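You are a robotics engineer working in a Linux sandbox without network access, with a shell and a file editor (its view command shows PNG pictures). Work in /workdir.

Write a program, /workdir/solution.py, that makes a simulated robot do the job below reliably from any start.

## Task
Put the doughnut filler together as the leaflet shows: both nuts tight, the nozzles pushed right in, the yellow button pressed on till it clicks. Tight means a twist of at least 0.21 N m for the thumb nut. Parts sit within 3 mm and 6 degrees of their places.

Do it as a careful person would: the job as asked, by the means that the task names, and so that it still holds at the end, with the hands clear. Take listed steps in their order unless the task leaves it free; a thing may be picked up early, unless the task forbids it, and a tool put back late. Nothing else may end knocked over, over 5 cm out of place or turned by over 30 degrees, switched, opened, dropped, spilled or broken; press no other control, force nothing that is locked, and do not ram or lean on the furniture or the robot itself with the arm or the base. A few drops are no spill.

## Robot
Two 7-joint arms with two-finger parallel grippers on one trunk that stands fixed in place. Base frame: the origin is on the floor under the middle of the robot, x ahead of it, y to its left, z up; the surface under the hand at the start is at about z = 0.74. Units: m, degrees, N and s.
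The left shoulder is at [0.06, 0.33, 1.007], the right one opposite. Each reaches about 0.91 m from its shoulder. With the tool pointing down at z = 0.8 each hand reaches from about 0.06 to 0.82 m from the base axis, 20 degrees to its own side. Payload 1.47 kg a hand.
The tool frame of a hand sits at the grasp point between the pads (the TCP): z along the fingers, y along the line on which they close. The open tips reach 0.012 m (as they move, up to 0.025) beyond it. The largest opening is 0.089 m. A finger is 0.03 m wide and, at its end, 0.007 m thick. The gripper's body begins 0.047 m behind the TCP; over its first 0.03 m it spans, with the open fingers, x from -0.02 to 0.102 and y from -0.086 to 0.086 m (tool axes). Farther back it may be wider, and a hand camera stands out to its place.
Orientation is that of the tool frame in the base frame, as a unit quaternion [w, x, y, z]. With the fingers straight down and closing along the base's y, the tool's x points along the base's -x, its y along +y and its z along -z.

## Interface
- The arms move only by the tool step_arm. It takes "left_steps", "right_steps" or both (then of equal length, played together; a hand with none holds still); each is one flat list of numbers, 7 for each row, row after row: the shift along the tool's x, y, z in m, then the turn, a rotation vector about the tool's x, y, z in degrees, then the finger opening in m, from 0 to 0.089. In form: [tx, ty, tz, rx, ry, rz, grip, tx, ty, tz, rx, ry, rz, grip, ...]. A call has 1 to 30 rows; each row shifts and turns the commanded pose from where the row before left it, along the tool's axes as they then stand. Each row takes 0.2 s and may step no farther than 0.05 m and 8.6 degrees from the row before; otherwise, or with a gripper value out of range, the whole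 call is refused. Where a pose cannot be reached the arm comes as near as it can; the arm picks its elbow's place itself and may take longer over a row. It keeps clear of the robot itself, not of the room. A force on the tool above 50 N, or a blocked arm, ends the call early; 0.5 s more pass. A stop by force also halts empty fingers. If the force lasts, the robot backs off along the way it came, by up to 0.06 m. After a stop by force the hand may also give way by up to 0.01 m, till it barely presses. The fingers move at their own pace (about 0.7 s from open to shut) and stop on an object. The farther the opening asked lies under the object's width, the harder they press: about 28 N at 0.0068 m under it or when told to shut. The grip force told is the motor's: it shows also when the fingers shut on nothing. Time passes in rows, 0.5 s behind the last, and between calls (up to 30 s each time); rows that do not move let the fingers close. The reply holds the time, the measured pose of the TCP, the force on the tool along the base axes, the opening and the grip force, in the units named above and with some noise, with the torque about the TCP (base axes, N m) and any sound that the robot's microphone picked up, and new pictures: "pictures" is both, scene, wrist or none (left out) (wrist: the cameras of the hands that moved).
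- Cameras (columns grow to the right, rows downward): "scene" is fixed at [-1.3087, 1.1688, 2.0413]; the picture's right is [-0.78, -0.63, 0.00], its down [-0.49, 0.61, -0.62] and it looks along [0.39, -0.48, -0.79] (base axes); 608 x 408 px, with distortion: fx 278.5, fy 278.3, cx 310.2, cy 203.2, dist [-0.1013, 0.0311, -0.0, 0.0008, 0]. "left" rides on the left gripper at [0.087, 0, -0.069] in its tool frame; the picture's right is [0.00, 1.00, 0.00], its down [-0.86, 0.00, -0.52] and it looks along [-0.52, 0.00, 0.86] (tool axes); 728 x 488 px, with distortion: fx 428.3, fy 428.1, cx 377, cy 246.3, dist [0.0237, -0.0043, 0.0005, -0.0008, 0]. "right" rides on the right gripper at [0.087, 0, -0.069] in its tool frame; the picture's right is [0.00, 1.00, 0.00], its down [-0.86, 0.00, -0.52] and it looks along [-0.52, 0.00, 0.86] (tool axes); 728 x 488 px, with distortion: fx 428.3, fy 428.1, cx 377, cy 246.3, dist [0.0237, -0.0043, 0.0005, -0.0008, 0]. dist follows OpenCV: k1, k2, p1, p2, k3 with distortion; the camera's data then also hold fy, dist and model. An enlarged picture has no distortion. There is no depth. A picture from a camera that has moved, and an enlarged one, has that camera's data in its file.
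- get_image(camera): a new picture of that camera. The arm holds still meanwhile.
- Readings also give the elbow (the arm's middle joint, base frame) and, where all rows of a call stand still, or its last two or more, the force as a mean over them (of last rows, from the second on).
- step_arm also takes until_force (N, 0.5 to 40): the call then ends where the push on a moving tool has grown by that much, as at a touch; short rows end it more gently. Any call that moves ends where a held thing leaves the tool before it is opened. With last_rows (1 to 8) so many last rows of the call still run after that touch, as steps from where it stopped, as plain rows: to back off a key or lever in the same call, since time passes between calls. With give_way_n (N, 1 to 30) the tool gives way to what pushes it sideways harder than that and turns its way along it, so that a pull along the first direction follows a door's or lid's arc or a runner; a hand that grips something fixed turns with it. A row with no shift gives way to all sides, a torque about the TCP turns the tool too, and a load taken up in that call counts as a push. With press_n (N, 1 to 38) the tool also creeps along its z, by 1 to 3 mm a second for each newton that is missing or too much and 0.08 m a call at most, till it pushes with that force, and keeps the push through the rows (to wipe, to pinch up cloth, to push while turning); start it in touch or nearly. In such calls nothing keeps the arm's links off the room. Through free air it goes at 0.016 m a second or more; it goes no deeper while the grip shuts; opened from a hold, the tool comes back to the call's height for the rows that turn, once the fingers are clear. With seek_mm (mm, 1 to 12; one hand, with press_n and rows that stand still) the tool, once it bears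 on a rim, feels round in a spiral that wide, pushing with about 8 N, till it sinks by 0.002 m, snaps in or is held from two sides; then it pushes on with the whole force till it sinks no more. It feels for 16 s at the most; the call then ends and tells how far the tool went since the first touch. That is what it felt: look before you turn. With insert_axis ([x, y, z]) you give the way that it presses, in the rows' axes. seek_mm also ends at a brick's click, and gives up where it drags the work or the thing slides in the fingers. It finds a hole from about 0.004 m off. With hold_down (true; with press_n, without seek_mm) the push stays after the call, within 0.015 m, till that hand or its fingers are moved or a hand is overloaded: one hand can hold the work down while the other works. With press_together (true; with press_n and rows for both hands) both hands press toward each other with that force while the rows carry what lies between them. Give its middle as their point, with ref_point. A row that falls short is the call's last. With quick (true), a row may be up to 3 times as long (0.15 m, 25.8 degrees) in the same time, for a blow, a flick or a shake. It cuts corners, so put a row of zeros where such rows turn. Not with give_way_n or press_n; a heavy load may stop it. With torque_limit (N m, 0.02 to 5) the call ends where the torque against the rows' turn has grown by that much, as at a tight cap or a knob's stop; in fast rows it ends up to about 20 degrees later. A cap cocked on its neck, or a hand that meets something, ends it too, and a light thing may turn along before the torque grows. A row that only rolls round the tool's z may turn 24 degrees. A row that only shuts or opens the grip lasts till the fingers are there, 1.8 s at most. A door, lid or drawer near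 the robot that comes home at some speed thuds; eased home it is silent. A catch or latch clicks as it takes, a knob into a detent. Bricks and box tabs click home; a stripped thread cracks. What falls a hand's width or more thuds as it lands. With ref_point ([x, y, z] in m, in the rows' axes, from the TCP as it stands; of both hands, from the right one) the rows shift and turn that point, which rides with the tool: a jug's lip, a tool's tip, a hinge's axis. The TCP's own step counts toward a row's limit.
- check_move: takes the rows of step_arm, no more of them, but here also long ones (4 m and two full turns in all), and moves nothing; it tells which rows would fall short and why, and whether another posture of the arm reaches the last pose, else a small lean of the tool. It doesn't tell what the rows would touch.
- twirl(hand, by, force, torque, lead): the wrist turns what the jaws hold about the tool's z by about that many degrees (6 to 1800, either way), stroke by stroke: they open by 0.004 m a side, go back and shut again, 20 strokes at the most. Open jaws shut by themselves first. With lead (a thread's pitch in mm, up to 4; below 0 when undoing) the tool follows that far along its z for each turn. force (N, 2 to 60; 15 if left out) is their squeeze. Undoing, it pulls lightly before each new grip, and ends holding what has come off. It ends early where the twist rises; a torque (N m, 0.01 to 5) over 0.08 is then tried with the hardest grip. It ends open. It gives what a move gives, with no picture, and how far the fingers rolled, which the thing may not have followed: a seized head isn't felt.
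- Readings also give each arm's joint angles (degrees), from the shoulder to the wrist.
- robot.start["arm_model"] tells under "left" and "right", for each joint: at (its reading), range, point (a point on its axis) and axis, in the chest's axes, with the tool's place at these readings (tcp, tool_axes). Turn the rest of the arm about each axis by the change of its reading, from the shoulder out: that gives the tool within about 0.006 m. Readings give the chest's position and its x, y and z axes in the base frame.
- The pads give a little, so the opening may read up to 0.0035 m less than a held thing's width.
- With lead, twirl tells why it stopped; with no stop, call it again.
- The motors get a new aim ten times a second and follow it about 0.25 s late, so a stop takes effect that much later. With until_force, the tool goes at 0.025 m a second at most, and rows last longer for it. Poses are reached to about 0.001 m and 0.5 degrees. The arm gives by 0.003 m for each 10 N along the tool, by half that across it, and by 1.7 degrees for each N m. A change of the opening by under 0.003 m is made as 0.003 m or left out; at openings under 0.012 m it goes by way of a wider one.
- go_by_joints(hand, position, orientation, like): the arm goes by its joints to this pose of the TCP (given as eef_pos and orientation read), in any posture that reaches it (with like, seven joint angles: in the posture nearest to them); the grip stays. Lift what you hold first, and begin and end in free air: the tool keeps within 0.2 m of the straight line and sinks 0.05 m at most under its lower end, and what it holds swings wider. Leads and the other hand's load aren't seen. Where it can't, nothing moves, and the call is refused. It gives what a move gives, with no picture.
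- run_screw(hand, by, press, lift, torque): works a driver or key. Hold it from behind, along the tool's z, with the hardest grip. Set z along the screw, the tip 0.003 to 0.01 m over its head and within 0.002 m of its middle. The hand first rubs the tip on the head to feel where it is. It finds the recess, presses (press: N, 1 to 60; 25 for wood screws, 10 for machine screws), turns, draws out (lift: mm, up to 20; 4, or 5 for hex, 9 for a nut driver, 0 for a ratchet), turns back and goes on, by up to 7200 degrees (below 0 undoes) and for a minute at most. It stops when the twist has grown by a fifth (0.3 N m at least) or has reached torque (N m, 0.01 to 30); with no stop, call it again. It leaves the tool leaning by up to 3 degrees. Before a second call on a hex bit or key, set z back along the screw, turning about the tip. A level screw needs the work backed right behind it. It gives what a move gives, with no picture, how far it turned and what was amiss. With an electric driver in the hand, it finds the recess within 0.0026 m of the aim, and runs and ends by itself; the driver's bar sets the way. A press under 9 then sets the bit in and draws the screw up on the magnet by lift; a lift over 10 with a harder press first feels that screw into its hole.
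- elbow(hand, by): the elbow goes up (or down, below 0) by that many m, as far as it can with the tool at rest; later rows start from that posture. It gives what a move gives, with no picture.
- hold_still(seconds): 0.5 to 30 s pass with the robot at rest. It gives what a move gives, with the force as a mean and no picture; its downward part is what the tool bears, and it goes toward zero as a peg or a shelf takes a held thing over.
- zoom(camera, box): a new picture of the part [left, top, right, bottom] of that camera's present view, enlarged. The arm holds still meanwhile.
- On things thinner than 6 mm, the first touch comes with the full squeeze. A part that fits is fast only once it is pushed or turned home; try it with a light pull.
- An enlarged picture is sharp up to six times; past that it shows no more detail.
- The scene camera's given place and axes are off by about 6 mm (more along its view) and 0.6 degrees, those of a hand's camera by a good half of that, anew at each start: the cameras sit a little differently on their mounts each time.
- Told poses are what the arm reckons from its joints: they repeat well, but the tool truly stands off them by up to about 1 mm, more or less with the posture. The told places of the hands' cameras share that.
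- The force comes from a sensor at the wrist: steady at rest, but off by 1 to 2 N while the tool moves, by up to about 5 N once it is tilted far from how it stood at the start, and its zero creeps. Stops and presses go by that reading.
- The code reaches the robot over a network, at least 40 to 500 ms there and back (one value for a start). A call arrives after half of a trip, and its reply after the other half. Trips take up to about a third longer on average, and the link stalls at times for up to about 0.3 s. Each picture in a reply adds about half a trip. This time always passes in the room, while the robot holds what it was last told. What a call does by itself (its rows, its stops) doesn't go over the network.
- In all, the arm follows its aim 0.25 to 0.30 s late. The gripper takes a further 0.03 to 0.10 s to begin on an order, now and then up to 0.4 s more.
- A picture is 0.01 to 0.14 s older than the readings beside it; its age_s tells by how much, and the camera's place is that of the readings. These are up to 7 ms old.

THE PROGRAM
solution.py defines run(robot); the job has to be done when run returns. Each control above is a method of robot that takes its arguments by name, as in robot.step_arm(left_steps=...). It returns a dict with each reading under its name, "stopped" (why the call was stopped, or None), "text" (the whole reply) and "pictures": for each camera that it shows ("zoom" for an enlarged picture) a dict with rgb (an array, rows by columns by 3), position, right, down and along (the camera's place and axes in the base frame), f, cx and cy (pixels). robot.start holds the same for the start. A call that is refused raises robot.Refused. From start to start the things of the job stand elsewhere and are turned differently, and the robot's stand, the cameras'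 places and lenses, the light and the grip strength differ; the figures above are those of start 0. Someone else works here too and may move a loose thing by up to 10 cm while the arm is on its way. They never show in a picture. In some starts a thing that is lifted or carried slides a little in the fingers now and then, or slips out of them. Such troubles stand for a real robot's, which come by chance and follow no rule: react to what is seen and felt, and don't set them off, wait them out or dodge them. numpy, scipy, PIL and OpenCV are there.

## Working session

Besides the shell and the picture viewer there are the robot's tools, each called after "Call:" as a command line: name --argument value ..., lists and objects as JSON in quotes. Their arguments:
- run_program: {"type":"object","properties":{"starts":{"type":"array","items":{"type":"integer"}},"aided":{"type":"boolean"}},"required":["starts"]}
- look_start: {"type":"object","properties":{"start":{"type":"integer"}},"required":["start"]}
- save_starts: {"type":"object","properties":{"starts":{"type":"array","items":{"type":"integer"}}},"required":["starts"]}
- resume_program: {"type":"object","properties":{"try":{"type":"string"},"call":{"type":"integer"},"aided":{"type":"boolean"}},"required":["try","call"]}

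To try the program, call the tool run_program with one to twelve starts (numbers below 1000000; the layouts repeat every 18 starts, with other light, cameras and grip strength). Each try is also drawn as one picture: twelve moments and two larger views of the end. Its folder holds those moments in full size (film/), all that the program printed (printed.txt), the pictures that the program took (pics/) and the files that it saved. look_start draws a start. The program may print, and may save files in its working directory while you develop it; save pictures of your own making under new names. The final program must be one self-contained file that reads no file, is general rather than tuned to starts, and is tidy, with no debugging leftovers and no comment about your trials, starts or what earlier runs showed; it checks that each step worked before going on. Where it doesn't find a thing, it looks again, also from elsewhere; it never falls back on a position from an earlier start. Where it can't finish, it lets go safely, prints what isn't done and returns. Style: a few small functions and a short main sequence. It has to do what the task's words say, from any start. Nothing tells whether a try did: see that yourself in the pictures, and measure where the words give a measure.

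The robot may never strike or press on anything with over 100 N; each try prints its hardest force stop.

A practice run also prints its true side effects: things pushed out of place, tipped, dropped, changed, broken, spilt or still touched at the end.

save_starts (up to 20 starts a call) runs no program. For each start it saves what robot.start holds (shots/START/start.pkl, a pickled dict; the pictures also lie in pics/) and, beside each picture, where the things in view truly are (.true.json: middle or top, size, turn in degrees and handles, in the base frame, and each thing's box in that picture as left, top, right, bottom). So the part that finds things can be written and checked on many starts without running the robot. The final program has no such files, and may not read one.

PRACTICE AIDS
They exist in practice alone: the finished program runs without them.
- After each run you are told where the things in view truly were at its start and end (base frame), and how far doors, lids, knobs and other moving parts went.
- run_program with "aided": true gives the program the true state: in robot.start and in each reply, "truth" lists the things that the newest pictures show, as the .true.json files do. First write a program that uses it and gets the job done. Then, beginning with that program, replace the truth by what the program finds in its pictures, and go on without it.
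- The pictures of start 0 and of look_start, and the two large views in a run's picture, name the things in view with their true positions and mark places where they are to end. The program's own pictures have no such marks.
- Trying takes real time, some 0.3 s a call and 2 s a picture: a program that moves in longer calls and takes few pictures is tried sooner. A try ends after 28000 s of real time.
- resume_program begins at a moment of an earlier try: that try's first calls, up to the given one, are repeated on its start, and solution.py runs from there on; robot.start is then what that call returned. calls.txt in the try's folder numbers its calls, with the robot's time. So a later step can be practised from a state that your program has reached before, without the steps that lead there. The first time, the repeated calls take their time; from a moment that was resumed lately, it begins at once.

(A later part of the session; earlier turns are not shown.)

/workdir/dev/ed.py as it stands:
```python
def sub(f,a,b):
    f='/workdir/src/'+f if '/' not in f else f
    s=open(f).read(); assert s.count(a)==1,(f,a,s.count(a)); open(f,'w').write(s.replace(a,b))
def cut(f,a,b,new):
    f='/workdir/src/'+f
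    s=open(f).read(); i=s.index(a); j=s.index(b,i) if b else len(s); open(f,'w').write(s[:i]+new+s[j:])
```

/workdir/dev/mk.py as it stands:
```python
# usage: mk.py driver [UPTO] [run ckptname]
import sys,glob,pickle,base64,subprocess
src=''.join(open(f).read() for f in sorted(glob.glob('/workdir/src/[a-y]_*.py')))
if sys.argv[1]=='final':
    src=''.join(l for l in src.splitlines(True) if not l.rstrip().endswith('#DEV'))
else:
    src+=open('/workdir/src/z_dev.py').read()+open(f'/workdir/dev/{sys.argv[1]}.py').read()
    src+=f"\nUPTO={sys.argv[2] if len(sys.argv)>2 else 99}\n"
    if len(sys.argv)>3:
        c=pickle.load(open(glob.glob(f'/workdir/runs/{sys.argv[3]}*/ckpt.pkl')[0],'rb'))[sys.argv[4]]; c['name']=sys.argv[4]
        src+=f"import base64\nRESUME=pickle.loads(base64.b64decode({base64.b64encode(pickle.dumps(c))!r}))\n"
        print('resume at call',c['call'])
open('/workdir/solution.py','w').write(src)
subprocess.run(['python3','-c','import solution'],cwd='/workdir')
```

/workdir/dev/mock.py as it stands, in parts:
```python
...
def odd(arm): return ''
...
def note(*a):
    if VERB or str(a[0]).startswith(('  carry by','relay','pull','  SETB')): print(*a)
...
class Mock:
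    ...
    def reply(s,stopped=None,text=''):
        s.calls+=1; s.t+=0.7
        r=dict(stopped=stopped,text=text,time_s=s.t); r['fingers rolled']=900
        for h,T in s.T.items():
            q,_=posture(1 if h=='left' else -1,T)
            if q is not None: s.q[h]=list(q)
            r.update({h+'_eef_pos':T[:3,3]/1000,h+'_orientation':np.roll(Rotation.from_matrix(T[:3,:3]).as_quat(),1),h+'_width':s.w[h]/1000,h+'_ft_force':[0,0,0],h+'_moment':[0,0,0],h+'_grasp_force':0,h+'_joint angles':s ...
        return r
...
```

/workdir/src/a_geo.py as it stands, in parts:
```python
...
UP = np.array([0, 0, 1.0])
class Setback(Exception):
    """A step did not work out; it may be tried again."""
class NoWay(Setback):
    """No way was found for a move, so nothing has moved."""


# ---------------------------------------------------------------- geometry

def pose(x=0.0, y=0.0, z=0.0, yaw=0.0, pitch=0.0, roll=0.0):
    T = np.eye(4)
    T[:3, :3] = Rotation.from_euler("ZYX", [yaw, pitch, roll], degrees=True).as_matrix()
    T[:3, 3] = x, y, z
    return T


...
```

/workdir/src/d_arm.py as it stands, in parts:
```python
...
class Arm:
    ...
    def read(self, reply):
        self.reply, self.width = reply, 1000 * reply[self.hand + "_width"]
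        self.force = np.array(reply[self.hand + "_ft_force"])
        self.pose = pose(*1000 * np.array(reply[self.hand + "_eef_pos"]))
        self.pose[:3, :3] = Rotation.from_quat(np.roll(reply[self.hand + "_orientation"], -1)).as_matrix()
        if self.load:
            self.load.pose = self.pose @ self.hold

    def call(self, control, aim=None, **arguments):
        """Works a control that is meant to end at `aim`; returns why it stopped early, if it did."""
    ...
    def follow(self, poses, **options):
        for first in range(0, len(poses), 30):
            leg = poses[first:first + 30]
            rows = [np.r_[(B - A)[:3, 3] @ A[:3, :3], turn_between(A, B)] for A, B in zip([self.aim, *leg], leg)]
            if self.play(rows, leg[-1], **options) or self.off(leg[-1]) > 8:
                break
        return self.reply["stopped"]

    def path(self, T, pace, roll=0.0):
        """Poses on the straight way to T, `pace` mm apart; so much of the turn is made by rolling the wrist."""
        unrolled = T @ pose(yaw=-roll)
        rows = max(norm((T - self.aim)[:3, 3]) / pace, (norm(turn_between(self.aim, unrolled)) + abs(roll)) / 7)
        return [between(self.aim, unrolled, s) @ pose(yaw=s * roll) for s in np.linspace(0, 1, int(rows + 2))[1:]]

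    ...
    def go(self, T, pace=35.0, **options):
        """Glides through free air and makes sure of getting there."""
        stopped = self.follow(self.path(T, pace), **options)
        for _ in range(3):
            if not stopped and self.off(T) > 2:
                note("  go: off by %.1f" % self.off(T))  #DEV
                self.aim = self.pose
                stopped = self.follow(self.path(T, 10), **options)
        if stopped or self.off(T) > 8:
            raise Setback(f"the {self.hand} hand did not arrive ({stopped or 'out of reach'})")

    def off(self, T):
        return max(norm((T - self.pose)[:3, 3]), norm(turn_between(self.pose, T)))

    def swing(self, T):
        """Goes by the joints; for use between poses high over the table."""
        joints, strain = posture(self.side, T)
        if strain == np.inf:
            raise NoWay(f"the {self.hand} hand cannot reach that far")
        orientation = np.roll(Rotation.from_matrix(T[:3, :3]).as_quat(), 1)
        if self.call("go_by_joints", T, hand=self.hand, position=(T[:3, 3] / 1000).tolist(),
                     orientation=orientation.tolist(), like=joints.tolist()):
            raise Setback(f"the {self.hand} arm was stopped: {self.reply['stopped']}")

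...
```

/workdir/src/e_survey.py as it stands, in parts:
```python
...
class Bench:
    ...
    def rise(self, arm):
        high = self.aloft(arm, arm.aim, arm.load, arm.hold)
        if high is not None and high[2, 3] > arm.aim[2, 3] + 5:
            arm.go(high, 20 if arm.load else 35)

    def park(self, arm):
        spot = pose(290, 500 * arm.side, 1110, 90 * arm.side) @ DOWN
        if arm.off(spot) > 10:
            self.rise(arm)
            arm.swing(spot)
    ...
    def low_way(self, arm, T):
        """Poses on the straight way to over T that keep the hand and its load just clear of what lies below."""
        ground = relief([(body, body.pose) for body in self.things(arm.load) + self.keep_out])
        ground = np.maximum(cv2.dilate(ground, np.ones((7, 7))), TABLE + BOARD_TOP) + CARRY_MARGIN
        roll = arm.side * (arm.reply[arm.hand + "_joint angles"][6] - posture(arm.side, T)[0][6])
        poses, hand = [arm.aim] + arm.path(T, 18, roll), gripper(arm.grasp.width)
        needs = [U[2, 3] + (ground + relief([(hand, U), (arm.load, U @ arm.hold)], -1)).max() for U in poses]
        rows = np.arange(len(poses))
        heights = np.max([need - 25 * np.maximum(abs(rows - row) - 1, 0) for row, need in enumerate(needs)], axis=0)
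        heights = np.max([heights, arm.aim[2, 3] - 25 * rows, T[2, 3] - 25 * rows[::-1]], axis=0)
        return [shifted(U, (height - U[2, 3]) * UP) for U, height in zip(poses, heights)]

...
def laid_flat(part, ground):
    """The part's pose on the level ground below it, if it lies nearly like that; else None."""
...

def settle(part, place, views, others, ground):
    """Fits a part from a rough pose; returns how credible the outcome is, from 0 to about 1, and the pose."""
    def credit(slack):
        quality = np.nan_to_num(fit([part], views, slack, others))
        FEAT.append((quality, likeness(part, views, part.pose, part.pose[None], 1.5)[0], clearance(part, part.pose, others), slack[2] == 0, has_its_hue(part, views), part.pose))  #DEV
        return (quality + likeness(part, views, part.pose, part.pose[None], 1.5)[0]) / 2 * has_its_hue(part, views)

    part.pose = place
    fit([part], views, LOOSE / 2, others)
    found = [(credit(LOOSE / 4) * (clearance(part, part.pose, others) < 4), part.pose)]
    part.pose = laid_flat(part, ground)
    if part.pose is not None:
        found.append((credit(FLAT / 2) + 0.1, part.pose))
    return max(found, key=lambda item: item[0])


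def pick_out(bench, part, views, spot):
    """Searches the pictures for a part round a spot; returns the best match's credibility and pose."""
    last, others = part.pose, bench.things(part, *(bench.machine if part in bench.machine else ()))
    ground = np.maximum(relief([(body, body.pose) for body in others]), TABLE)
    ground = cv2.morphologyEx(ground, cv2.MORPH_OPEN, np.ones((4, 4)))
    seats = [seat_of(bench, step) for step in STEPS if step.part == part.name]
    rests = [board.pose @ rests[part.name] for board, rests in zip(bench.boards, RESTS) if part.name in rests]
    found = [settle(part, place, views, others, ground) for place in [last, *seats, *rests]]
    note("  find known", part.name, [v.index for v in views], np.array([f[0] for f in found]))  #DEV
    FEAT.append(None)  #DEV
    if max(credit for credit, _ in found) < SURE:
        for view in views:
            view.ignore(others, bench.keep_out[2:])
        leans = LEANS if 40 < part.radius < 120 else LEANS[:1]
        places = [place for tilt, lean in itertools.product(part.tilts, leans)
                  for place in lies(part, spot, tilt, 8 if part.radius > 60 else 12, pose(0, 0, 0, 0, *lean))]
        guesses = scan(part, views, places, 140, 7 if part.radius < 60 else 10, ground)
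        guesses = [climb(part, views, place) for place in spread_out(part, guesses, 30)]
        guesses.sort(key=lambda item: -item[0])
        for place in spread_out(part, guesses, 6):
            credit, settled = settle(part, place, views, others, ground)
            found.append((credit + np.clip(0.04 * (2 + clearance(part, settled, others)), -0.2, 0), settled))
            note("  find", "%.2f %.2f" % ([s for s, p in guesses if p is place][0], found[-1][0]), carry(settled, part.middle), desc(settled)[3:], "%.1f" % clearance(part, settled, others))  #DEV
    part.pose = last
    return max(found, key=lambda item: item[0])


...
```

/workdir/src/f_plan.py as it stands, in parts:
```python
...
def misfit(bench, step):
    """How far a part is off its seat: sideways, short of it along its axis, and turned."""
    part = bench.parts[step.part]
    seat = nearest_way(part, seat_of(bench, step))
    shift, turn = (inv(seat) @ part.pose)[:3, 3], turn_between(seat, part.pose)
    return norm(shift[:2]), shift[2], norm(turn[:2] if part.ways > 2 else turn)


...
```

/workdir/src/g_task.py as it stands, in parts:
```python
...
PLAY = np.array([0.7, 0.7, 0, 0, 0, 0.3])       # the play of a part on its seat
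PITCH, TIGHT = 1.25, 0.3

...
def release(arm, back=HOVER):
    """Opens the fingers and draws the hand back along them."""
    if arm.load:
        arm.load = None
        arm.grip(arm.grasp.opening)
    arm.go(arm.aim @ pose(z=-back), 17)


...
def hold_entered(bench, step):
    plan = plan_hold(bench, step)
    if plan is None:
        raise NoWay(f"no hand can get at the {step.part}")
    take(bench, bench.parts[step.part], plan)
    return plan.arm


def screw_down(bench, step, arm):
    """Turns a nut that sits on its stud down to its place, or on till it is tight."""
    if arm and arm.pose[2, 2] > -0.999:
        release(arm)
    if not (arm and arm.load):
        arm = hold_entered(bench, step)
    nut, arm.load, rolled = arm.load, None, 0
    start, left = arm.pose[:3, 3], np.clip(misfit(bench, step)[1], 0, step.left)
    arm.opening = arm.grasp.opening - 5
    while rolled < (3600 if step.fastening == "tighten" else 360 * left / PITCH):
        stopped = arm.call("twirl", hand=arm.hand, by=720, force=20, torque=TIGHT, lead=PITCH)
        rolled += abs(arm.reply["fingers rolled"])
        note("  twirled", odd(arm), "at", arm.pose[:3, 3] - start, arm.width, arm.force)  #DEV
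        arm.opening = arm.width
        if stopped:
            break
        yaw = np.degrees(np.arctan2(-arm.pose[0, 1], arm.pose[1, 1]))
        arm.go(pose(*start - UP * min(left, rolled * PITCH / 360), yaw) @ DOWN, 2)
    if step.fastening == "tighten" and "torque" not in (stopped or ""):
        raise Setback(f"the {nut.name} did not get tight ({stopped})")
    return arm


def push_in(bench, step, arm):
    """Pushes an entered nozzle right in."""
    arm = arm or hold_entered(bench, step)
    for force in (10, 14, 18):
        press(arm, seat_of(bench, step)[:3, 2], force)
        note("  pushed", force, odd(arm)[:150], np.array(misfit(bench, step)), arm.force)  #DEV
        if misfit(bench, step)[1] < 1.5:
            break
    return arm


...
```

```bash
cd /workdir; python3 - <<'EOF'
exec(open('/workdir/dev/ed.py').read())
sub('a_geo.py','''    """No way was found for a move, so nothing has moved."""
''','''    """No way was found for a move, so nothing has moved."""


class Cramped(Setback):
    """An arm fell short on a straight way, though it met nothing."""
''')
sub('d_arm.py','''        self.force = np.array(reply[self.hand + "_ft_force"])
''','''        self.force, self.joints = np.array(reply[self.hand + "_ft_force"]), reply[self.hand + "_joint angles"]
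''')
sub('d_arm.py','''        if stopped or self.off(T) > 8:
            raise Setback(f"the {self.hand} hand did not arrive ({stopped or 'out of reach'})")
''','''        if stopped:
            raise Setback(f"the {self.hand} hand was stopped: {stopped}")
        if self.off(T) > 8:
            raise Cramped(f"the {self.hand} hand did not arrive")
''')
sub('d_arm.py','''    def swing(self, T):
        """Goes by the joints; for use between poses high over the table."""
''','''    def swing(self, T, like=None):
        """Goes by the joints, into the easiest posture or one like that given; for use high over the table."""
''')
sub('d_arm.py','like=joints.tolist()):','like=like or joints.tolist()):')
sub('e_survey.py','arm.reply[arm.hand + "_joint angles"][6] - posture','arm.joints[6] - posture')
sub('e_survey.py','''            arm.go(high, 20 if arm.load else 35)
''','''            try:
                arm.go(high, 20 if arm.load else 35)
            except Cramped:
                note("  rise by joints")  #DEV
                arm.swing(high, list(arm.joints))
''')
sub('e_survey.py','''def settle(part, place, views, others, ground):
    """Fits a part from a rough pose; returns how credible the outcome is, from 0 to about 1, and the pose."""
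''','''def settle(part, place, views, others, ground=None):
    """Fits a part from a rough pose over the ground, or else from one of its rests.

    Returns how credible the outcome is, from 0 to about 1, and the pose.
    """
''')
sub('e_survey.py','''    part.pose = laid_flat(part, ground)
''','''    part.pose = place if ground is None else laid_flat(part, ground)
''')
sub('e_survey.py','''    found = [settle(part, place, views, others, ground) for place in [last, *seats, *rests]]
''','''    found = [settle(part, place, views, others, ground) for place in [last, *seats]]
    found += [settle(part, place, views, others) for place in rests]
''')
cut('g_task.py','def screw_down','def push_in','''def wrist_angle(arm):
    """How far the wrist is rolled from its middle, in the sense that tightens."""
    return -arm.side * arm.joints[6]


def wind_back(arm, point):
    """Rolls the open hand back round a nut by whole lobes, and sets it upright over this point."""
    back = 60 * round((wrist_angle(arm) + STROKE / 2) / 60)
    yaw = np.degrees(np.arctan2(-arm.pose[0, 1], arm.pose[1, 1]))
    return arm.follow(arm.path(pose(*point, yaw + back) @ DOWN, 2, -back))


def screw_down(bench, step, arm):
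    """Turns a nut that sits on its stud down to its place, or on till it is tight.

    Each stroke is asked for singly, so that the wrist keeps to the middle of its range.
    """
    if arm and arm.pose[2, 2] > -0.999:
        release(arm)
    if not (arm and arm.load):
        arm = hold_entered(bench, step)
    nut, arm.load, rolled, stopped = arm.load, None, 0, None
    start, left = arm.pose[:3, 3], np.clip(misfit(bench, step)[1], 0, step.left)
    while not stopped and rolled < (3600 if step.fastening == "tighten" else 360 * left / PITCH):
        stroke = max(STROKE / 2 - wrist_angle(arm), 6)
        stopped = arm.call("twirl", hand=arm.hand, by=stroke, force=20, torque=TIGHT, lead=PITCH)
        arm.opening, rolled = arm.width, rolled + stroke
        note("  twirled", "%.0f %.0f" % (stroke, rolled), odd(arm), "at", arm.pose[:3, 3] - start, arm.width, arm.force, np.round(arm.joints))  #DEV
        stopped = stopped or wind_back(arm, start - UP * min(left, rolled * PITCH / 360))
    if step.fastening == "tighten" and "torque" not in (stopped or ""):
        raise Setback(f"the {nut.name} did not get tight ({stopped})")
    return arm


''')
sub('g_task.py','PITCH, TIGHT = 1.25, 0.3','PITCH, TIGHT, STROKE = 1.25, 0.3, 180           # the nuts\' thread in mm, their twist in N m, a turn of the wrist')
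EOF
sed -i "s/    def twirl(s,hand,\*\*k): .*/    def twirl(s,hand,by,**k):\n        s.t+=10; s.w[hand]=42; a=s.b.arms[hand=='right']; w=-a.side*s.q[hand][6]\n        print('   twirl',hand,s.T[hand][:3,3].round(),'wrist %.0f'%w,'clear %.0f'%min(clearance(gripper(42),s.T[hand]@pose(yaw=y-w),s.b.keep_out) for y in range(-120,91,15)))\n        return s.reply('the twist at the wrist rose to the torque asked for')/" dev/mock.py
grep -n -B1 -A14 "^def clearance" src/a_geo.py; grep -n -A8 "^def leaflet_room" src/*.py
python3 dev/mk.py r6; (OMP_NUM_THREADS=1 timeout 550 python3 dev/mock.py 0 1 2 3 4 5 6 7 8 > /tmp/m1.txt 2>&1 & OMP_NUM_THREADS=1 timeout 550 python3 dev/mock.py 9 10 11 12 13 14 15 16 17 > /tmp/m2.txt 2>&1; wait); cat /tmp/m1.txt /tmp/m2.txt | cut -c1-150
```

```text
178-
179:def clearance(body, place, others):
180-    """The least gap between a body at this place and the other bodies or the table."""
181-    height = carry(place, body.hull)[:, 2].min() - TABLE
182-    return min([height] + [gap(body, place, other, other.pose) for other in others])
183-
184-
185-def cell(points):
186-    """Where points lie on a relief map, as (column, row)."""
187-    return np.clip(points[..., :2] / 5 + [20.5, 220.5], 0, [259, 439]).astype(np.int32)
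188-
189-
190-def relief(placed, up=1):
191-    """A map, 5 mm a cell, of how high these (body, pose) pairs reach; with up=-1, of minus how low."""
192-    image = np.full((440, 260), -1e4, np.float32)
193-    clouds = [carry(place, cloud) * [1, 1, up] for body, place in placed for cloud in body.clouds]
src/b_parts.py:132:def leaflet_room(board):
src/b_parts.py-133-    """The room that the leaning leaflet and its foot may take up behind the board with the ribs."""
src/b_parts.py-134-    sheet = [Box(600, 10, z, z + 31, pose(roll=-25)) for z in range(0, 310, 31)]
src/b_parts.py-135-    return Body(sheet + [Box(600, 220, 0, 1, pose(0, 110))], board @ pose(20, 200))
src/b_parts.py-136-
src/b_parts.py-137-
src/b_parts.py-138-# Where to look first for each part: the rests that the two drying boards have for them.
src/b_parts.py-139-RESTS = [
src/b_parts.py-140-    {"gasket": pose(0, -128, 30), "plate": pose(0, -36, 30), "block": pose(0, 60, 22),
pull room 65.4305644553348 {0: 0}
   twirl left [471. -15. 902.] wrist 72 clear 15
   twirl right [ 348. -112.  902.] wrist 74 clear 15
   twirl left [471. -15. 899.] wrist 72 clear 15
layout 0 sim 590 calls 302 cpu 39
pull room 20.703571492096557 {0: 0}
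   twirl right [ 453. -330.  902.] wrist 76 clear 15
   twirl right [ 297. -328.  902.] wrist 152 clear 15
   twirl right [ 453. -330.  899.] wrist -104 clear 15
layout 1 sim 581 calls 299 cpu 17
pull room 105.62594052424903 {0: 0}
   twirl left [472.  40. 902.] wrist -32 clear 15
   twirl left [ 424. -109.  902.] wrist 28 clear 15
   twirl right [472.  40. 899.] wrist 120 clear 15
layout 2 sim 601 calls 303 cpu 41
pull room 91.66074437723799 {0: 0}
   twirl right [ 676. -164.  902.] wrist 74 clear 15
   twirl right [ 520. -166.  902.] wrist 94 clear 15
   twirl right [ 676. -164.  899.] wrist 74 clear 15
layout 3 sim 570 calls 300 cpu 18
pull room 42.88867424044979 {0: 0}
   twirl left [520. 454. 902.] wrist -120 clear 15
   twirl left [671. 495. 902.] wrist -30 clear 15
   twirl left [520. 454. 899.] wrist -120 clear 15
layout 4 sim 590 calls 312 cpu 36
pull room 108.98650299018554 {0: 5, 15: 4, 30: 1, 45: 0}
pull room 58.98650301630046 {0: 0}
   twirl left [703. 144. 902.] wrist 58 clear 15
   twirl right [665.  -8. 898.] wrist -48 clear 15
   twirl left [703. 144. 899.] wrist -122 clear 15
layout 5 sim 646 calls 332 cpu 169
pull room 3.701334560768487 {0: 0}
   twirl right [ 471. -111.  902.] wrist 68 clear 15
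   twirl right [ 316. -125.  902.] wrist -26 clear 15
   twirl left [ 471. -111.  899.] wrist 68 clear 15
layout 6 sim 608 calls 304 cpu 13
pull room 71.88252680421775 {0: 5, 15: 3, 30: 1, 45: 0}
pull room 21.882526830337483 {0: 0}
   twirl left [711. 109. 898.] wrist -20 clear 15
   twirl right [635. -28. 902.] wrist 42 clear 15
   twirl left [711. 109. 894.] wrist -80 clear 15
  carry by joints
layout 7 sim 627 calls 322 cpu 136
pull room 58.06532319160303 {0: 0}
   twirl left [624. 285. 902.] wrist 120 clear 15
   twirl left [482. 219. 902.] wrist 20 clear 15
   twirl left [624. 285. 899.] wrist 120 clear 15
layout 9 sim 564 calls 297 cpu 16
pull room 47.13970184066976 {0: 0}
   twirl left [660.  75. 902.] wrist -4 clear 15
   twirl right [690. -78. 902.] wrist 116 clear 15
   twirl left [660.  75. 899.] wrist -4 clear 15
  carry by joints
layout 10 sim 626 calls 314 cpu 33
pull room 28.897191761112765 {0: 0}
   twirl left [319.  37. 902.] wrist -82 clear 15
   twirl right [475.  45. 902.] wrist -66 clear 15
   twirl left [319.  37. 899.] wrist -82 clear 15
layout 11 sim 596 calls 303 cpu 16
pull room 46.13113219539335 {0: 0}
   twirl left [616. 130. 902.] wrist -10 clear 15
   twirl right [550. -12. 902.] wrist 118 clear 15
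   twirl left [616. 130. 899.] wrist 50 clear 15
  carry by joints
layout 12 sim 594 calls 302 cpu 12
pull room 61.86315740601173 {0: 0}
   twirl right [490.  73. 902.] wrist 102 clear 15
   twirl left [492. -83. 902.] wrist -60 clear 15
   twirl right [490.  73. 899.] wrist 102 clear 15
layout 13 sim 607 calls 304 cpu 27
pull room 90.98432235830334 {0: 0}
   twirl left [496.  98. 902.] wrist -104 clear 15
   twirl right [633.  22. 902.] wrist -134 clear 15
   twirl left [496.  98. 899.] wrist -104 clear 15
layout 14 sim 596 calls 302 cpu 14
pull room 58.9246872221283 {0: 0}
   twirl right [645. -23. 902.] wrist 142 clear 15
   twirl right [ 518. -114.  902.] wrist 154 clear 15
   twirl right [645. -23. 899.] wrist 142 clear 15
layout 15 sim 588 calls 300 cpu 13
pull room 81.12119282771187 {0: 0}
   twirl left [444. 360. 902.] wrist -66 clear 15
   twirl left [563. 460. 902.] wrist -56 clear 15
   twirl left [444. 360. 899.] wrist -66 clear 15
layout 16 sim 580 calls 301 cpu 15
pull room 84.6310211625406 {0: 0}
   twirl left [454. 213. 902.] wrist -44 clear 15
   twirl left [610. 205. 902.] wrist -40 clear 15
   twirl left [454. 213. 899.] wrist -44 clear 15
layout 17 sim 569 calls 295 cpu 25
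```

Call:
run_program --starts '[234,235,217,224]'

```text
start 234: the program ran to its end; ended at 1420 s after 432 calls; force stops 0; side effects: none; picture: runs/039_start234/film.png
truly, at the start (base frame, m): doughnut filler base middle [0.385, -0.032, 0.804], turned -142.0 degrees; drip pan middle [0.275, -0.278, 0.772], turned -94.0 degrees; pump block middle [0.5, 0.26, 0.783], turned -92.0 degrees; green sleeve middle [0.343, -0.414, 0.778], turned -94.0 degrees; gasket middle [0.312, 0.265, 0.771], turned -92.0 degrees; head plate middle [0.404, 0.263, 0.782], turned -92.0 degrees; custard hopper middle [0.499, -0.414, 0.817], turned -94.0 degrees; hopper lid middle [0.509, -0.275, 0.78], turned -94.0 degrees; plunger middle [0.407, -0.368, 0.792], turned -94.0 degrees; filling nozzle middle [0.582, 0.327, 0.779], turned -2.0 degrees; filling nozzle middle [0.579, 0.199, 0.779], turned -2.0 degrees; thumb nut middle [0.355, -0.244, 0.77], turned -94.0 degrees; thumb nut middle [0.35, -0.319, 0.77], turned -94.0 degrees; plunger button middle [0.41, -0.288, 0.776], turned -94.0 degrees; drying board middle [0.399, -0.337, 0.751], turned -94.0 degrees; drying board middle [0.44, 0.262, 0.761], turned -92.0 degrees
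truly, at the end (base frame, m): doughnut filler base middle [0.385, -0.032, 0.804], turned -142.0 degrees; drip pan middle [0.36, -0.001, 0.778], turned -142.0 degrees; pump block middle [0.41, -0.064, 0.821], turned -142.0 degrees; red valve middle [0.437, -0.044, 0.839], turned 173.0 degrees; green sleeve middle [0.378, -0.089, 0.842], turned -21.0 degrees; gasket middle [0.409, -0.064, 0.843], turned -142.0 degrees; head plate middle [0.409, -0.064, 0.857], turned -142.0 degrees; custard hopper middle [0.436, -0.044, 0.924], turned -173.0 degrees; hopper lid middle [0.437, -0.044, 1.007], turned -127.0 degrees; plunger middle [0.378, -0.089, 0.874], turned 128.0 degrees; filling nozzle middle [0.351, -0.041, 0.812], turned -142.0 degrees; filling nozzle middle [0.402, -0.002, 0.812], turned -142.0 degrees; thumb nut middle [0.471, -0.017, 0.868], turned 163.0 degrees; thumb nut middle [0.347, -0.112, 0.868], turned -123.0 degrees; plunger button middle [0.378, -0.089, 0.925], turned 53.0 degrees; checked napkin middle [0.342, 0.533, 0.758], its own corners [[0.418, 0.596, 0.741], [0.347, 0.54, 0.741], [0.391, 0.427, 0.741], [0.231, 0.581, 0.741]], 29% lying open
block: the block is not where it was

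start 235: the program ran to its end; ended at 1472 s after 486 calls; force stops 0; side effects: none; picture: runs/039_start235/film.png
truly, at the start (base frame, m): doughnut filler base middle [0.376, -0.289, 0.804], turned 179.0 degrees; drip pan middle [0.328, -0.502, 0.772], turned -102.0 degrees; pump block middle [0.497, -0.01, 0.783], turned -85.0 degrees; red valve middle [0.303, -0.63, 0.775], turned -102.0 degrees; green sleeve middle [0.377, -0.645, 0.778], turned -102.0 degrees; gasket middle [0.31, -0.026, 0.771], turned -85.0 degrees; head plate middle [0.401, -0.018, 0.782], turned -85.0 degrees; custard hopper middle [0.53, -0.668, 0.817], turned -102.0 degrees; hopper lid middle [0.56, -0.531, 0.78], turned -102.0 degrees; plunger middle [0.446, -0.609, 0.792], turned -102.0 degrees; filling nozzle middle [0.571, 0.066, 0.779], turned 5.0 degrees; filling nozzle middle [0.582, -0.062, 0.779], turned 5.0 degrees; thumb nut middle [0.412, -0.479, 0.77], turned -102.0 degrees; thumb nut middle [0.397, -0.552, 0.77], turned -102.0 degrees; plunger button middle [0.461, -0.53, 0.776], turned -102.0 degrees; drying board middle [0.437, -0.015, 0.761], turned -85.0 degrees
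truly, at the end (base frame, m): doughnut filler base middle [0.376, -0.29, 0.804], turned 179.0 degrees; drip pan middle [0.377, -0.251, 0.778], turned 179.0 degrees; pump block middle [0.374, -0.331, 0.821], turned 179.0 degrees; green sleeve middle [0.335, -0.33, 0.842], turned 117.0 degrees; gasket middle [0.376, -0.33, 0.843], turned 179.0 degrees; head plate middle [0.376, -0.33, 0.857], turned 179.0 degrees; custard hopper middle [0.41, -0.331, 0.924], turned 89.0 degrees; hopper lid middle [0.41, -0.33, 1.007], turned 42.0 degrees; plunger middle [0.336, -0.33, 0.874], turned 14.0 degrees; filling nozzle middle [0.344, -0.276, 0.812], turned 179.0 degrees; filling nozzle middle [0.407, -0.277, 0.812], turned -5.0 degrees; thumb nut middle [0.453, -0.331, 0.868], turned -131.0 degrees; thumb nut middle [0.297, -0.329, 0.868], turned 164.0 degrees; plunger button middle [0.336, -0.33, 0.925], turned -106.0 degrees; checked napkin middle [0.392, 0.283, 0.758], its own corners [[0.469, 0.346, 0.741], [0.398, 0.29, 0.741], [0.441, 0.177, 0.741], [0.282, 0.331, 0.741]], 29% lying open; drying board middle [0.442, -0.578, 0.751], turned -102.0 degrees
nozzle 1: the nozzle 1 slipped out of the fingers

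start 217: the program ran to its end; ended at 1186 s after 412 calls; force stops 0; side effects: none; picture: runs/039_start217/film.png
truly, at the start (base frame, m): doughnut filler base middle [0.376, -0.289, 0.804], turned 179.0 degrees; drip pan middle [0.328, -0.502, 0.772], turned -102.0 degrees; pump block middle [0.497, -0.01, 0.783], turned -85.0 degrees; red valve middle [0.303, -0.629, 0.775], turned -102.0 degrees; green sleeve middle [0.377, -0.645, 0.778], turned -102.0 degrees; gasket middle [0.31, -0.026, 0.771], turned -85.0 degrees; head plate middle [0.401, -0.018, 0.782], turned -85.0 degrees; custard hopper middle [0.53, -0.668, 0.817], turned -102.0 degrees; hopper lid middle [0.56, -0.531, 0.78], turned -102.0 degrees; plunger middle [0.446, -0.609, 0.792], turned -102.0 degrees; filling nozzle middle [0.571, 0.066, 0.779], turned 5.0 degrees; filling nozzle middle [0.582, -0.062, 0.779], turned 5.0 degrees; thumb nut middle [0.412, -0.479, 0.77], turned -102.0 degrees; thumb nut middle [0.397, -0.552, 0.77], turned -102.0 degrees; plunger button middle [0.461, -0.53, 0.776], turned -102.0 degrees; drying board middle [0.442, -0.577, 0.751], turned -102.0 degrees
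truly, at the end (base frame, m): doughnut filler base middle [0.376, -0.289, 0.804], turned 179.0 degrees; drip pan middle [0.376, -0.25, 0.778], turned 179.0 degrees; pump block middle [0.375, -0.329, 0.821], turned 179.0 degrees; green sleeve middle [0.336, -0.328, 0.842], turned -64.0 degrees; gasket middle [0.375, -0.329, 0.843], turned 179.0 degrees; head plate middle [0.375, -0.329, 0.857], turned 179.0 degrees; custard hopper middle [0.408, -0.329, 0.924], turned 134.0 degrees; hopper lid middle [0.409, -0.33, 1.007], turned -76.0 degrees; plunger middle [0.336, -0.328, 0.874], turned -166.0 degrees; filling nozzle middle [0.343, -0.275, 0.812], turned -175.0 degrees; filling nozzle middle [0.407, -0.276, 0.812], turned 180.0 degrees; thumb nut middle [0.453, -0.33, 0.868], turned -129.0 degrees; thumb nut middle [0.297, -0.329, 0.868], turned -105.0 degrees; plunger button middle [0.336, -0.328, 0.925], turned 74.0 degrees; checked napkin middle [0.392, 0.283, 0.758], its own corners [[0.468, 0.346, 0.741], [0.397, 0.29, 0.741], [0.441, 0.177, 0.741], [0.282, 0.331, 0.741]], 29% lying open; drying board middle [0.442, -0.577, 0.751], turned -102.0 degrees
nozzle 2: the nozzle 2 slipped out of the fingers

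start 224: the program ran to its end; ended at 1812 s after 557 calls; force stops 0; side effects: none; picture: runs/039_start224/film.png
truly, at the start (base frame, m): doughnut filler base middle [0.644, 0.091, 0.804], turned -48.0 degrees; drip pan middle [0.564, -0.162, 0.772], turned -90.0 degrees; pump block middle [0.752, 0.368, 0.783], turned -90.0 degrees; red valve middle [0.567, -0.292, 0.775], turned -90.0 degrees; green sleeve middle [0.642, -0.292, 0.778], turned -90.0 degrees; gasket middle [0.564, 0.368, 0.771], turned -90.0 degrees; head plate middle [0.656, 0.368, 0.782], turned -90.0 degrees; custard hopper middle [0.787, -0.419, 0.781], turned -124.0 degrees; hopper lid middle [0.797, -0.142, 0.78], turned -90.0 degrees; plunger middle [0.702, -0.242, 0.792], turned -90.0 degrees; filling nozzle middle [0.832, 0.438, 0.779], turned 0.0 degrees; filling nozzle middle [0.832, 0.31, 0.779], turned 0.0 degrees; thumb nut middle [0.642, -0.122, 0.77], turned -90.0 degrees; thumb nut middle [0.642, -0.197, 0.77], turned -90.0 degrees; plunger button middle [0.7, -0.162, 0.776], turned -90.0 degrees; drying board middle [0.692, -0.212, 0.751], turned -90.0 degrees
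truly, at the end (base frame, m): doughnut filler base middle [0.612, 0.091, 0.804], turned -47.0 degrees; drip pan middle [0.583, 0.064, 0.778], turned -47.0 degrees; pump block middle [0.641, 0.118, 0.821], turned -47.0 degrees; red valve middle [0.618, 0.143, 0.839], turned -48.0 degrees; green sleeve middle [0.669, 0.089, 0.842], turned -54.0 degrees; gasket middle [0.641, 0.119, 0.843], turned -46.0 degrees; head plate middle [0.641, 0.118, 0.857], turned -47.0 degrees; custard hopper middle [0.62, -0.383, 0.78], turned -119.0 degrees; hopper lid middle [0.796, -0.139, 0.78], turned -89.0 degrees; plunger middle [0.67, 0.09, 0.874], turned -60.0 degrees; filling nozzle middle [0.623, 0.058, 0.812], turned -45.0 degrees; filling nozzle middle [0.58, 0.104, 0.812], turned -45.0 degrees; thumb nut middle [0.588, 0.175, 0.868], turned -73.0 degrees; thumb nut middle [0.695, 0.061, 0.868], turned -93.0 degrees; plunger button middle [0.67, 0.09, 0.925], turned -76.0 degrees; drying board middle [0.692, -0.209, 0.751], turned -89.0 degrees
hopper: the hopper is not where it was
hopper: the fingers met something on the way to the hopper
hopper: the hopper is not between the fingers
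hopper: the hopper slipped out of the fingers
hopper: go_by_joints was refused: it found no way there; nothing moved
hopper: go_by_joints was refused: it found no way there; nothing moved
Not finished: the hopper could not be dealt with. Still to be fitted: hopper, lid.
```

```bash
cd /workdir; grep twirled runs/039_start235/notes.txt | cut -c1-230 | tail -24; for s in 234 217 224; do grep "twirled.*stop" runs/039_start$s/notes.txt | cut -c1-230; done; sed -n '/== hopper/,$p' runs/039_start224/notes.txt | grep -v "   find [0-9]" | cut -c1-220
```

```text
[190 480s]   twirled 180 733 fingers rolled: 180.0 | strokes: 2 at [ 0.4 -1.1 -3. ] 42.0 [-0.1  0.4  0.4] [-10.  -9.   9. 139.   2.  50.  87.]
[192 495s]   twirled 180 913 fingers rolled: 180.0 | strokes: 2 at [ 0.1  0.9 -3.7] 42.0 [0.2 0.5 0.4] [ -9.  -9.   9. 139.   2.  50.  88.]
[213 541s]   twirled 31 31 fingers rolled: 31.0 | strokes: 1 at [-0.2 -0.1 -0.1] 42.0 [0.  0.7 0.4] [-28. -51.  27. 164.  23.  66.  86.]
[215 554s]   twirled 154 185 fingers rolled: 154.0 | strokes: 2 at [-0.2  0.5 -0.5] 42.0 [0.2 0.4 0.5] [-20. -49.  20. 164.  16.  64.  66.]
[217 569s]   twirled 175 359 fingers rolled: 175.0 | strokes: 2 at [-0.4  0.3 -1.7] 42.0 [0.  0.3 0.2] [-18. -49.  18. 165.  15.  64.  62.]
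[219 583s]   twirled 179 538 fingers rolled: 179.0 | strokes: 2 at [-0.1 -0.2 -2.1] 42.0 [-0.2  0.   0.1] [-18. -48.  18. 164.  14.  64.  62.]
[221 598s]   twirled 180 718 fingers rolled: 180.0 | strokes: 2 at [-0.2  0.7 -3. ] 42.0 [-0.4  0.3  0.6] [-18. -48.  18. 165.  14.  63.  62.]
[223 612s]   twirled 180 898 fingers rolled: 180.0 | strokes: 2 at [-0.1  1.4 -2.6] 42.0 [-0.2  0.3  0.6] [-17. -48.  18. 165.  15.  63.  62.]
[225 626s]   twirled 180 1078 fingers rolled: 180.0 | strokes: 2 at [-0.2  0.2 -4. ] 42.0 [-0.5  0.5  0.6] [-17. -48.  18. 165.  15.  63.  61.]
[227 640s]   twirled 180 1258 fingers rolled: 180.0 | strokes: 2 at [-0.2  0.  -4.4] 42.0 [-0.4  0.7  0.4] [-17. -49.  18. 165.  15.  63.  62.]
[229 655s]   twirled 180 1438 fingers rolled: 180.0 | strokes: 2 at [-0.2  0.4 -4.6] 42.0 [-0.2  0.4  0.4] [-17. -48.  17. 165.  15.  63.  62.]
[231 669s]   twirled 180 1618 fingers rolled: 180.0 | strokes: 2 at [ 0.  -0.1 -4.8] 42.0 [-0.1  0.1  0.1] [-17. -48.  17. 165.  14.  62.  62.]
[233 684s]   twirled 180 1797 fingers rolled: 180.0 | strokes: 2 at [-0.1  0.1 -6.1] 42.0 [-0.1  0.4  0.2] [-17. -48.  17. 165.  14.  62.  62.]
[235 698s]   twirled 180 1977 fingers rolled: 180.0 | strokes: 2 at [-0.1  0.1 -6.8] 42.0 [ 0.3 -0.3  0.5] [-17. -47.  17. 165.  14.  62.  62.]
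[237 712s]   twirled 180 2157 fingers rolled: 180.0 | strokes: 2 at [-0.4  0.2 -7.2] 42.0 [-0.2 -0.2  0.3] [-17. -48.  17. 165.  14.  62.  62.]
[239 730s]   twirled 180 2337 fingers rolled: 10.0 | strokes: 2 | stopped: the twist at the wrist rose to the torque asked for at [-0.3  0.6 -7.7] 42.0 [0.1 0.3 0.5] [ 19. -48. -19. 165. -16.  62. -76.]
[249 749s]   twirled 45 45 fingers rolled: 45.0 | strokes: 1 at [ 0.5  0.2 -0.2] 42.3 [0.1 0.4 0.7] [ -3. -10.   2. 139.   0.  50.  89.]
[251 763s]   twirled 179 223 fingers rolled: 179.0 | strokes: 2 at [ 0.5 -0.6 -0.5] 42.3 [-0.1  0.1  0.3] [ -4.  -9.   4. 139.   1.  50.  88.]
[253 777s]   twirled 180 403 fingers rolled: 180.0 | strokes: 2 at [ 0.4 -1.1 -1. ] 42.3 [0.2 0.1 0.4] [ -5. -10.   4. 139.   1.  50.  87.]
[255 792s]   twirled 180 584 fingers rolled: 180.0 | strokes: 2 at [ 0.6 -0.6 -1.9] 42.3 [0.2 0.7 0.4] [ -5.  -9.   5. 139.   1.  50.  88.]
[257 806s]   twirled 180 764 fingers rolled: 180.0 | strokes: 2 at [ 0.7 -0.2 -2.3] 42.3 [-0.1  0.1  0.3] [ -6.  -9.   6. 139.   1.  50.  88.]
[259 821s]   twirled 180 943 fingers rolled: 180.0 | strokes: 2 at [ 0.3 -0.9 -3.4] 42.3 [-0.3  0.5  0.6] [ -6.  -9.   6. 140.   1.  49.  88.]
[261 835s]   twirled 180 1123 fingers rolled: 180.0 | strokes: 2 at [ 0.4 -1.  -3.6] 42.3 [0.1 0.  0.8] [ -6.  -9.   6. 139.   2.  50.  87.]
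[263 856s]   twirled 180 1303 fingers rolled: 132.0 | strokes: 3 | stopped: the twist at the wrist rose to the torque asked for at [ 0.7 -0.7 -3.5] 42.9 [-0.5  0.2  0.7] [  1.  -9.  -1. 139.  -0.  50.  -5.]
[267 970s]   twirled 180 2340 fingers rolled: 1.0 | strokes: 2 | stopped: the twist at the wrist rose to the torque asked for at [ 0.9  0.7 -7.2] 42.9 [ 0.  -0.6  0.5] [ 32. -16.   5. 145.   2.  50. -81.]
[290 1090s]   twirled 180 1072 fingers rolled: 30.0 | strokes: 2 | stopped: the twist at the wrist rose to the torque asked for at [-0.3  0.2 -2.7] 42.5 [ 1.   0.3 -0.3] [ 34.  17.   6. 108.  -2.  56.  81.]
[235 751s]   twirled 180 2248 fingers rolled: 85.0 | strokes: 3 | stopped: the twist at the wrist rose to the torque asked for at [ 0.4  0.1 -7.4] 42.0 [0.2 0.8 0.2] [ 12. -46. -12. 166. -10.  61. -51.]
[253 838s]   twirled 180 841 fingers rolled: 40.0 | strokes: 2 | stopped: the twist at the wrist rose to the torque asked for at [-0.1  0.5 -2. ] 42.3 [0.2 0.6 0.4] [  4.  -9.  -4. 139.  -1.  50. -72.]
[290 956s]   twirled 180 2208 fingers rolled: 132.0 | strokes: 3 | stopped: the twist at the wrist rose to the torque asked for at [-0.6  1.3 -5. ] 42.0 [-0.4  0.6  0.2] [21. 52.  4. 52. -4. 76.  6.]
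[308 1045s]   twirled 179 901 fingers rolled: 40.0 | strokes: 2 | stopped: the twist at the wrist rose to the torque asked for at [ 0.4  1.  -1.9] 42.3 [-0.7  1.2  0.5] [ 20.  19.  -4. 104.   2.  57.  85.]
[408 1288s] == hopper 01:21:40 cpu 139
[412 1301s] pick hopper right lean 15 view 96 q 0.04 moved [ 2.59 -5.79 -0.   -0.    0.    0.  ]
[412 1301s] SETBACK the hopper is not where it was [ 796.46 -280.98  744.    -89.92    0.     -0.  ]
[422 1322s]   find known hopper [97, 98, 99] [0.06 0.1  0.16]
[431 1373s]   find known hopper [100, 101, 102, 103] [0.73 0.1  0.13]
[431 1373s]   FIND hopper 0.73 round [ 796.46 -280.98] at [ 785.97 -418.29  781.79] [14.7  0.  65. ]
[434 1384s] pick hopper right lean 31 view 104 q 0.41 moved [-2.73  0.29 -0.63  1.23  2.63  0.03]
[436 1388s]   met stopped in row 5 (right hand): the force on the tool changed by as much as was asked; the commanded pose now lies on the row's line, as far along as the tool got [  3.85  -0.98 -24.44   0.17   0.65   0.
[436 1388s] SETBACK the fingers met something on the way to the hopper [ 766.36 -354.31  750.94   17.6     0.     65.  ]
[446 1411s]   find known hopper [105, 106, 107] [0.16 0.1  0.14]
[446 1411s]   FIND hopper 0.62 round [ 786.37 -417.38] at [ 796.77 -400.12  779.37] [ 9.29 30.56 62.21]
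[449 1448s] pick hopper right lean 24 view 108 q 0.33 moved [-2.68 -0.71 -2.05  1.92  3.84 -2.47]
[450 1449s]   go: off by 2.6
[451 1450s]   go: off by 2.8
[454 1456s]   gripped 0.0 21.1 force [-0.1  0.5 -0.2] off [-0.61  0.41 -0.51 -0.   -0.   -0.03]
[454 1456s] SETBACK the hopper is not between the fingers [ 765.96 -338.22  750.07   14.27   30.56   62.21]
[464 1478s]   find known hopper [109, 110, 111] [0.31 0.1  0.14]
[464 1478s]   FIND hopper 0.68 round [ 798.65 -396.55] at [ 803.56 -385.66  779.92] [45.44 17.84 64.86]
[464 1478s] shift 2 to [ 751.48  368.68  763.   -135.      0.      0.  ]
[467 1515s] pick hopper right lean 26 view 112 q 0.63 moved [-0.59 -0.24  0.07  0.07  0.15 -0.05]
[470 1520s]   gripped 36.4 21.2 force [0.  1.5 0.4] off [-0.09 -0.13 -0.85  0.03  0.19  0.16]
[471 1522s]   held view 113 q 0.77 side [-0.   -0.38  0.    0.16 -0.    0.  ] seen [ 0.76 -0.03 -0.17 -0.05 -0.07 -0.  ]
[472 1524s]   lifted 36.4 force [-0.2  0.8 -2.7]
[473 1525s] SETBACK the hopper slipped out of the fingers [ 749.31 -346.54  880.34   45.37   18.08   64.94]
[483 1547s]   find known hopper [114, 115, 116] [0.   0.1  0.13]
[483 1547s]   FIND hopper 0.19 round [ 803.11 -386.16] at [ 933.12 -309.64  781.79] [20.95  0.   65.  ]
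[490 1592s]   find known hopper [117, 118, 119] [0.   0.1  0.13]
[490 1592s]   FIND hopper 0.22 round [ 791.34 -326.93] at [ 931.96 -196.55  781.79] [-30.32  -0.    65.  ]
[495 1636s]   find known hopper [120, 121] [0.   0.1  0.12]
[495 1636s]   FIND hopper 0.27 round [ 971.34 -326.67] at [ 998.68 -292.44  804.88] [81.68  7.19 41.31]
[502 1676s]   find known hopper [122, 123, 124] [0.   0.1  0.15]
[502 1676s]   FIND hopper 0.73 round [ 591.34 -327.22] at [ 618.56 -379.39  781.79] [-110.1   -0.    65. ]
[505 1710s] pick hopper right lean 51 view 125 q 0.40 moved [ 0.2  -0.37  0.79  0.1   0.21  0.  ]
[508 1715s]   gripped 7.2 28.1 force [-0.3  0.8 -0.3] off [-0.24  0.33  0.02  0.05  0.13 -0.03]
[509 1716s]   held view 126 q 0.55 side [-0.    2.05  0.    0.5  -0.   -0.  ] seen [-0.24  0.2   1.77 -0.18  0.11  0.63]
[510 1718s]   lifted 7.2 force [-0.3  0.4 -2.7]
[510 1718s]   carry by joints
[512 1721s] SETBACK go_by_joints was refused: it found no way there; nothing moved [ 679.39 -403.43 1016.28 -110.19    0.39   64.97]
[518 1733s]   carried [325. 250. 175. 106. 106.] off 0.7  [-133.4  -25.8  125.   156.4   -9.   -42.4   46.4]
[525 1745s]   go: off by 2.7
[533 1764s]   find known hopper [127, 128, 129] [0.71 0.1  0.14]
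[533 1764s]   FIND hopper 0.71 round [ 618.18 -381.79] at [ 619.35 -381.1   779.9 ] [-109.41    1.08   66.08]
[536 1774s] pick hopper right lean 52 view 130 q 0.59 moved [ 0.42 -0.05  0.12  0.01  0.03 -0.  ]
[539 1779s]   gripped 7.2 28.0 force [0.1 1.  0.1] off [ 0.41 -0.47 -0.81 -0.    0.06  0.26]
[540 1780s]   held view 131 q 0.38 side [-0.    0.92  0.    0.52  0.    0.  ] seen [ 0.28  0.3  -0.5  -0.07 -0.16  0.25]
[541 1782s]   lifted 7.2 force [ 0.2  0.5 -2.8]
[541 1782s]   carry by joints
[543 1786s] SETBACK go_by_joints was refused: it found no way there; nothing moved [ 681.66 -406.11 1015.97 -109.87    1.3    65.78]
[549 1797s]   carried [323. 248. 173. 104. 104.] off 1.5  [-48.6  27.2  50.  154.   27.7 -51.5  -8.9]
[556 1810s]   go: off by 2.2
[557 1812s] == end 01:31:17 cpu 380
```

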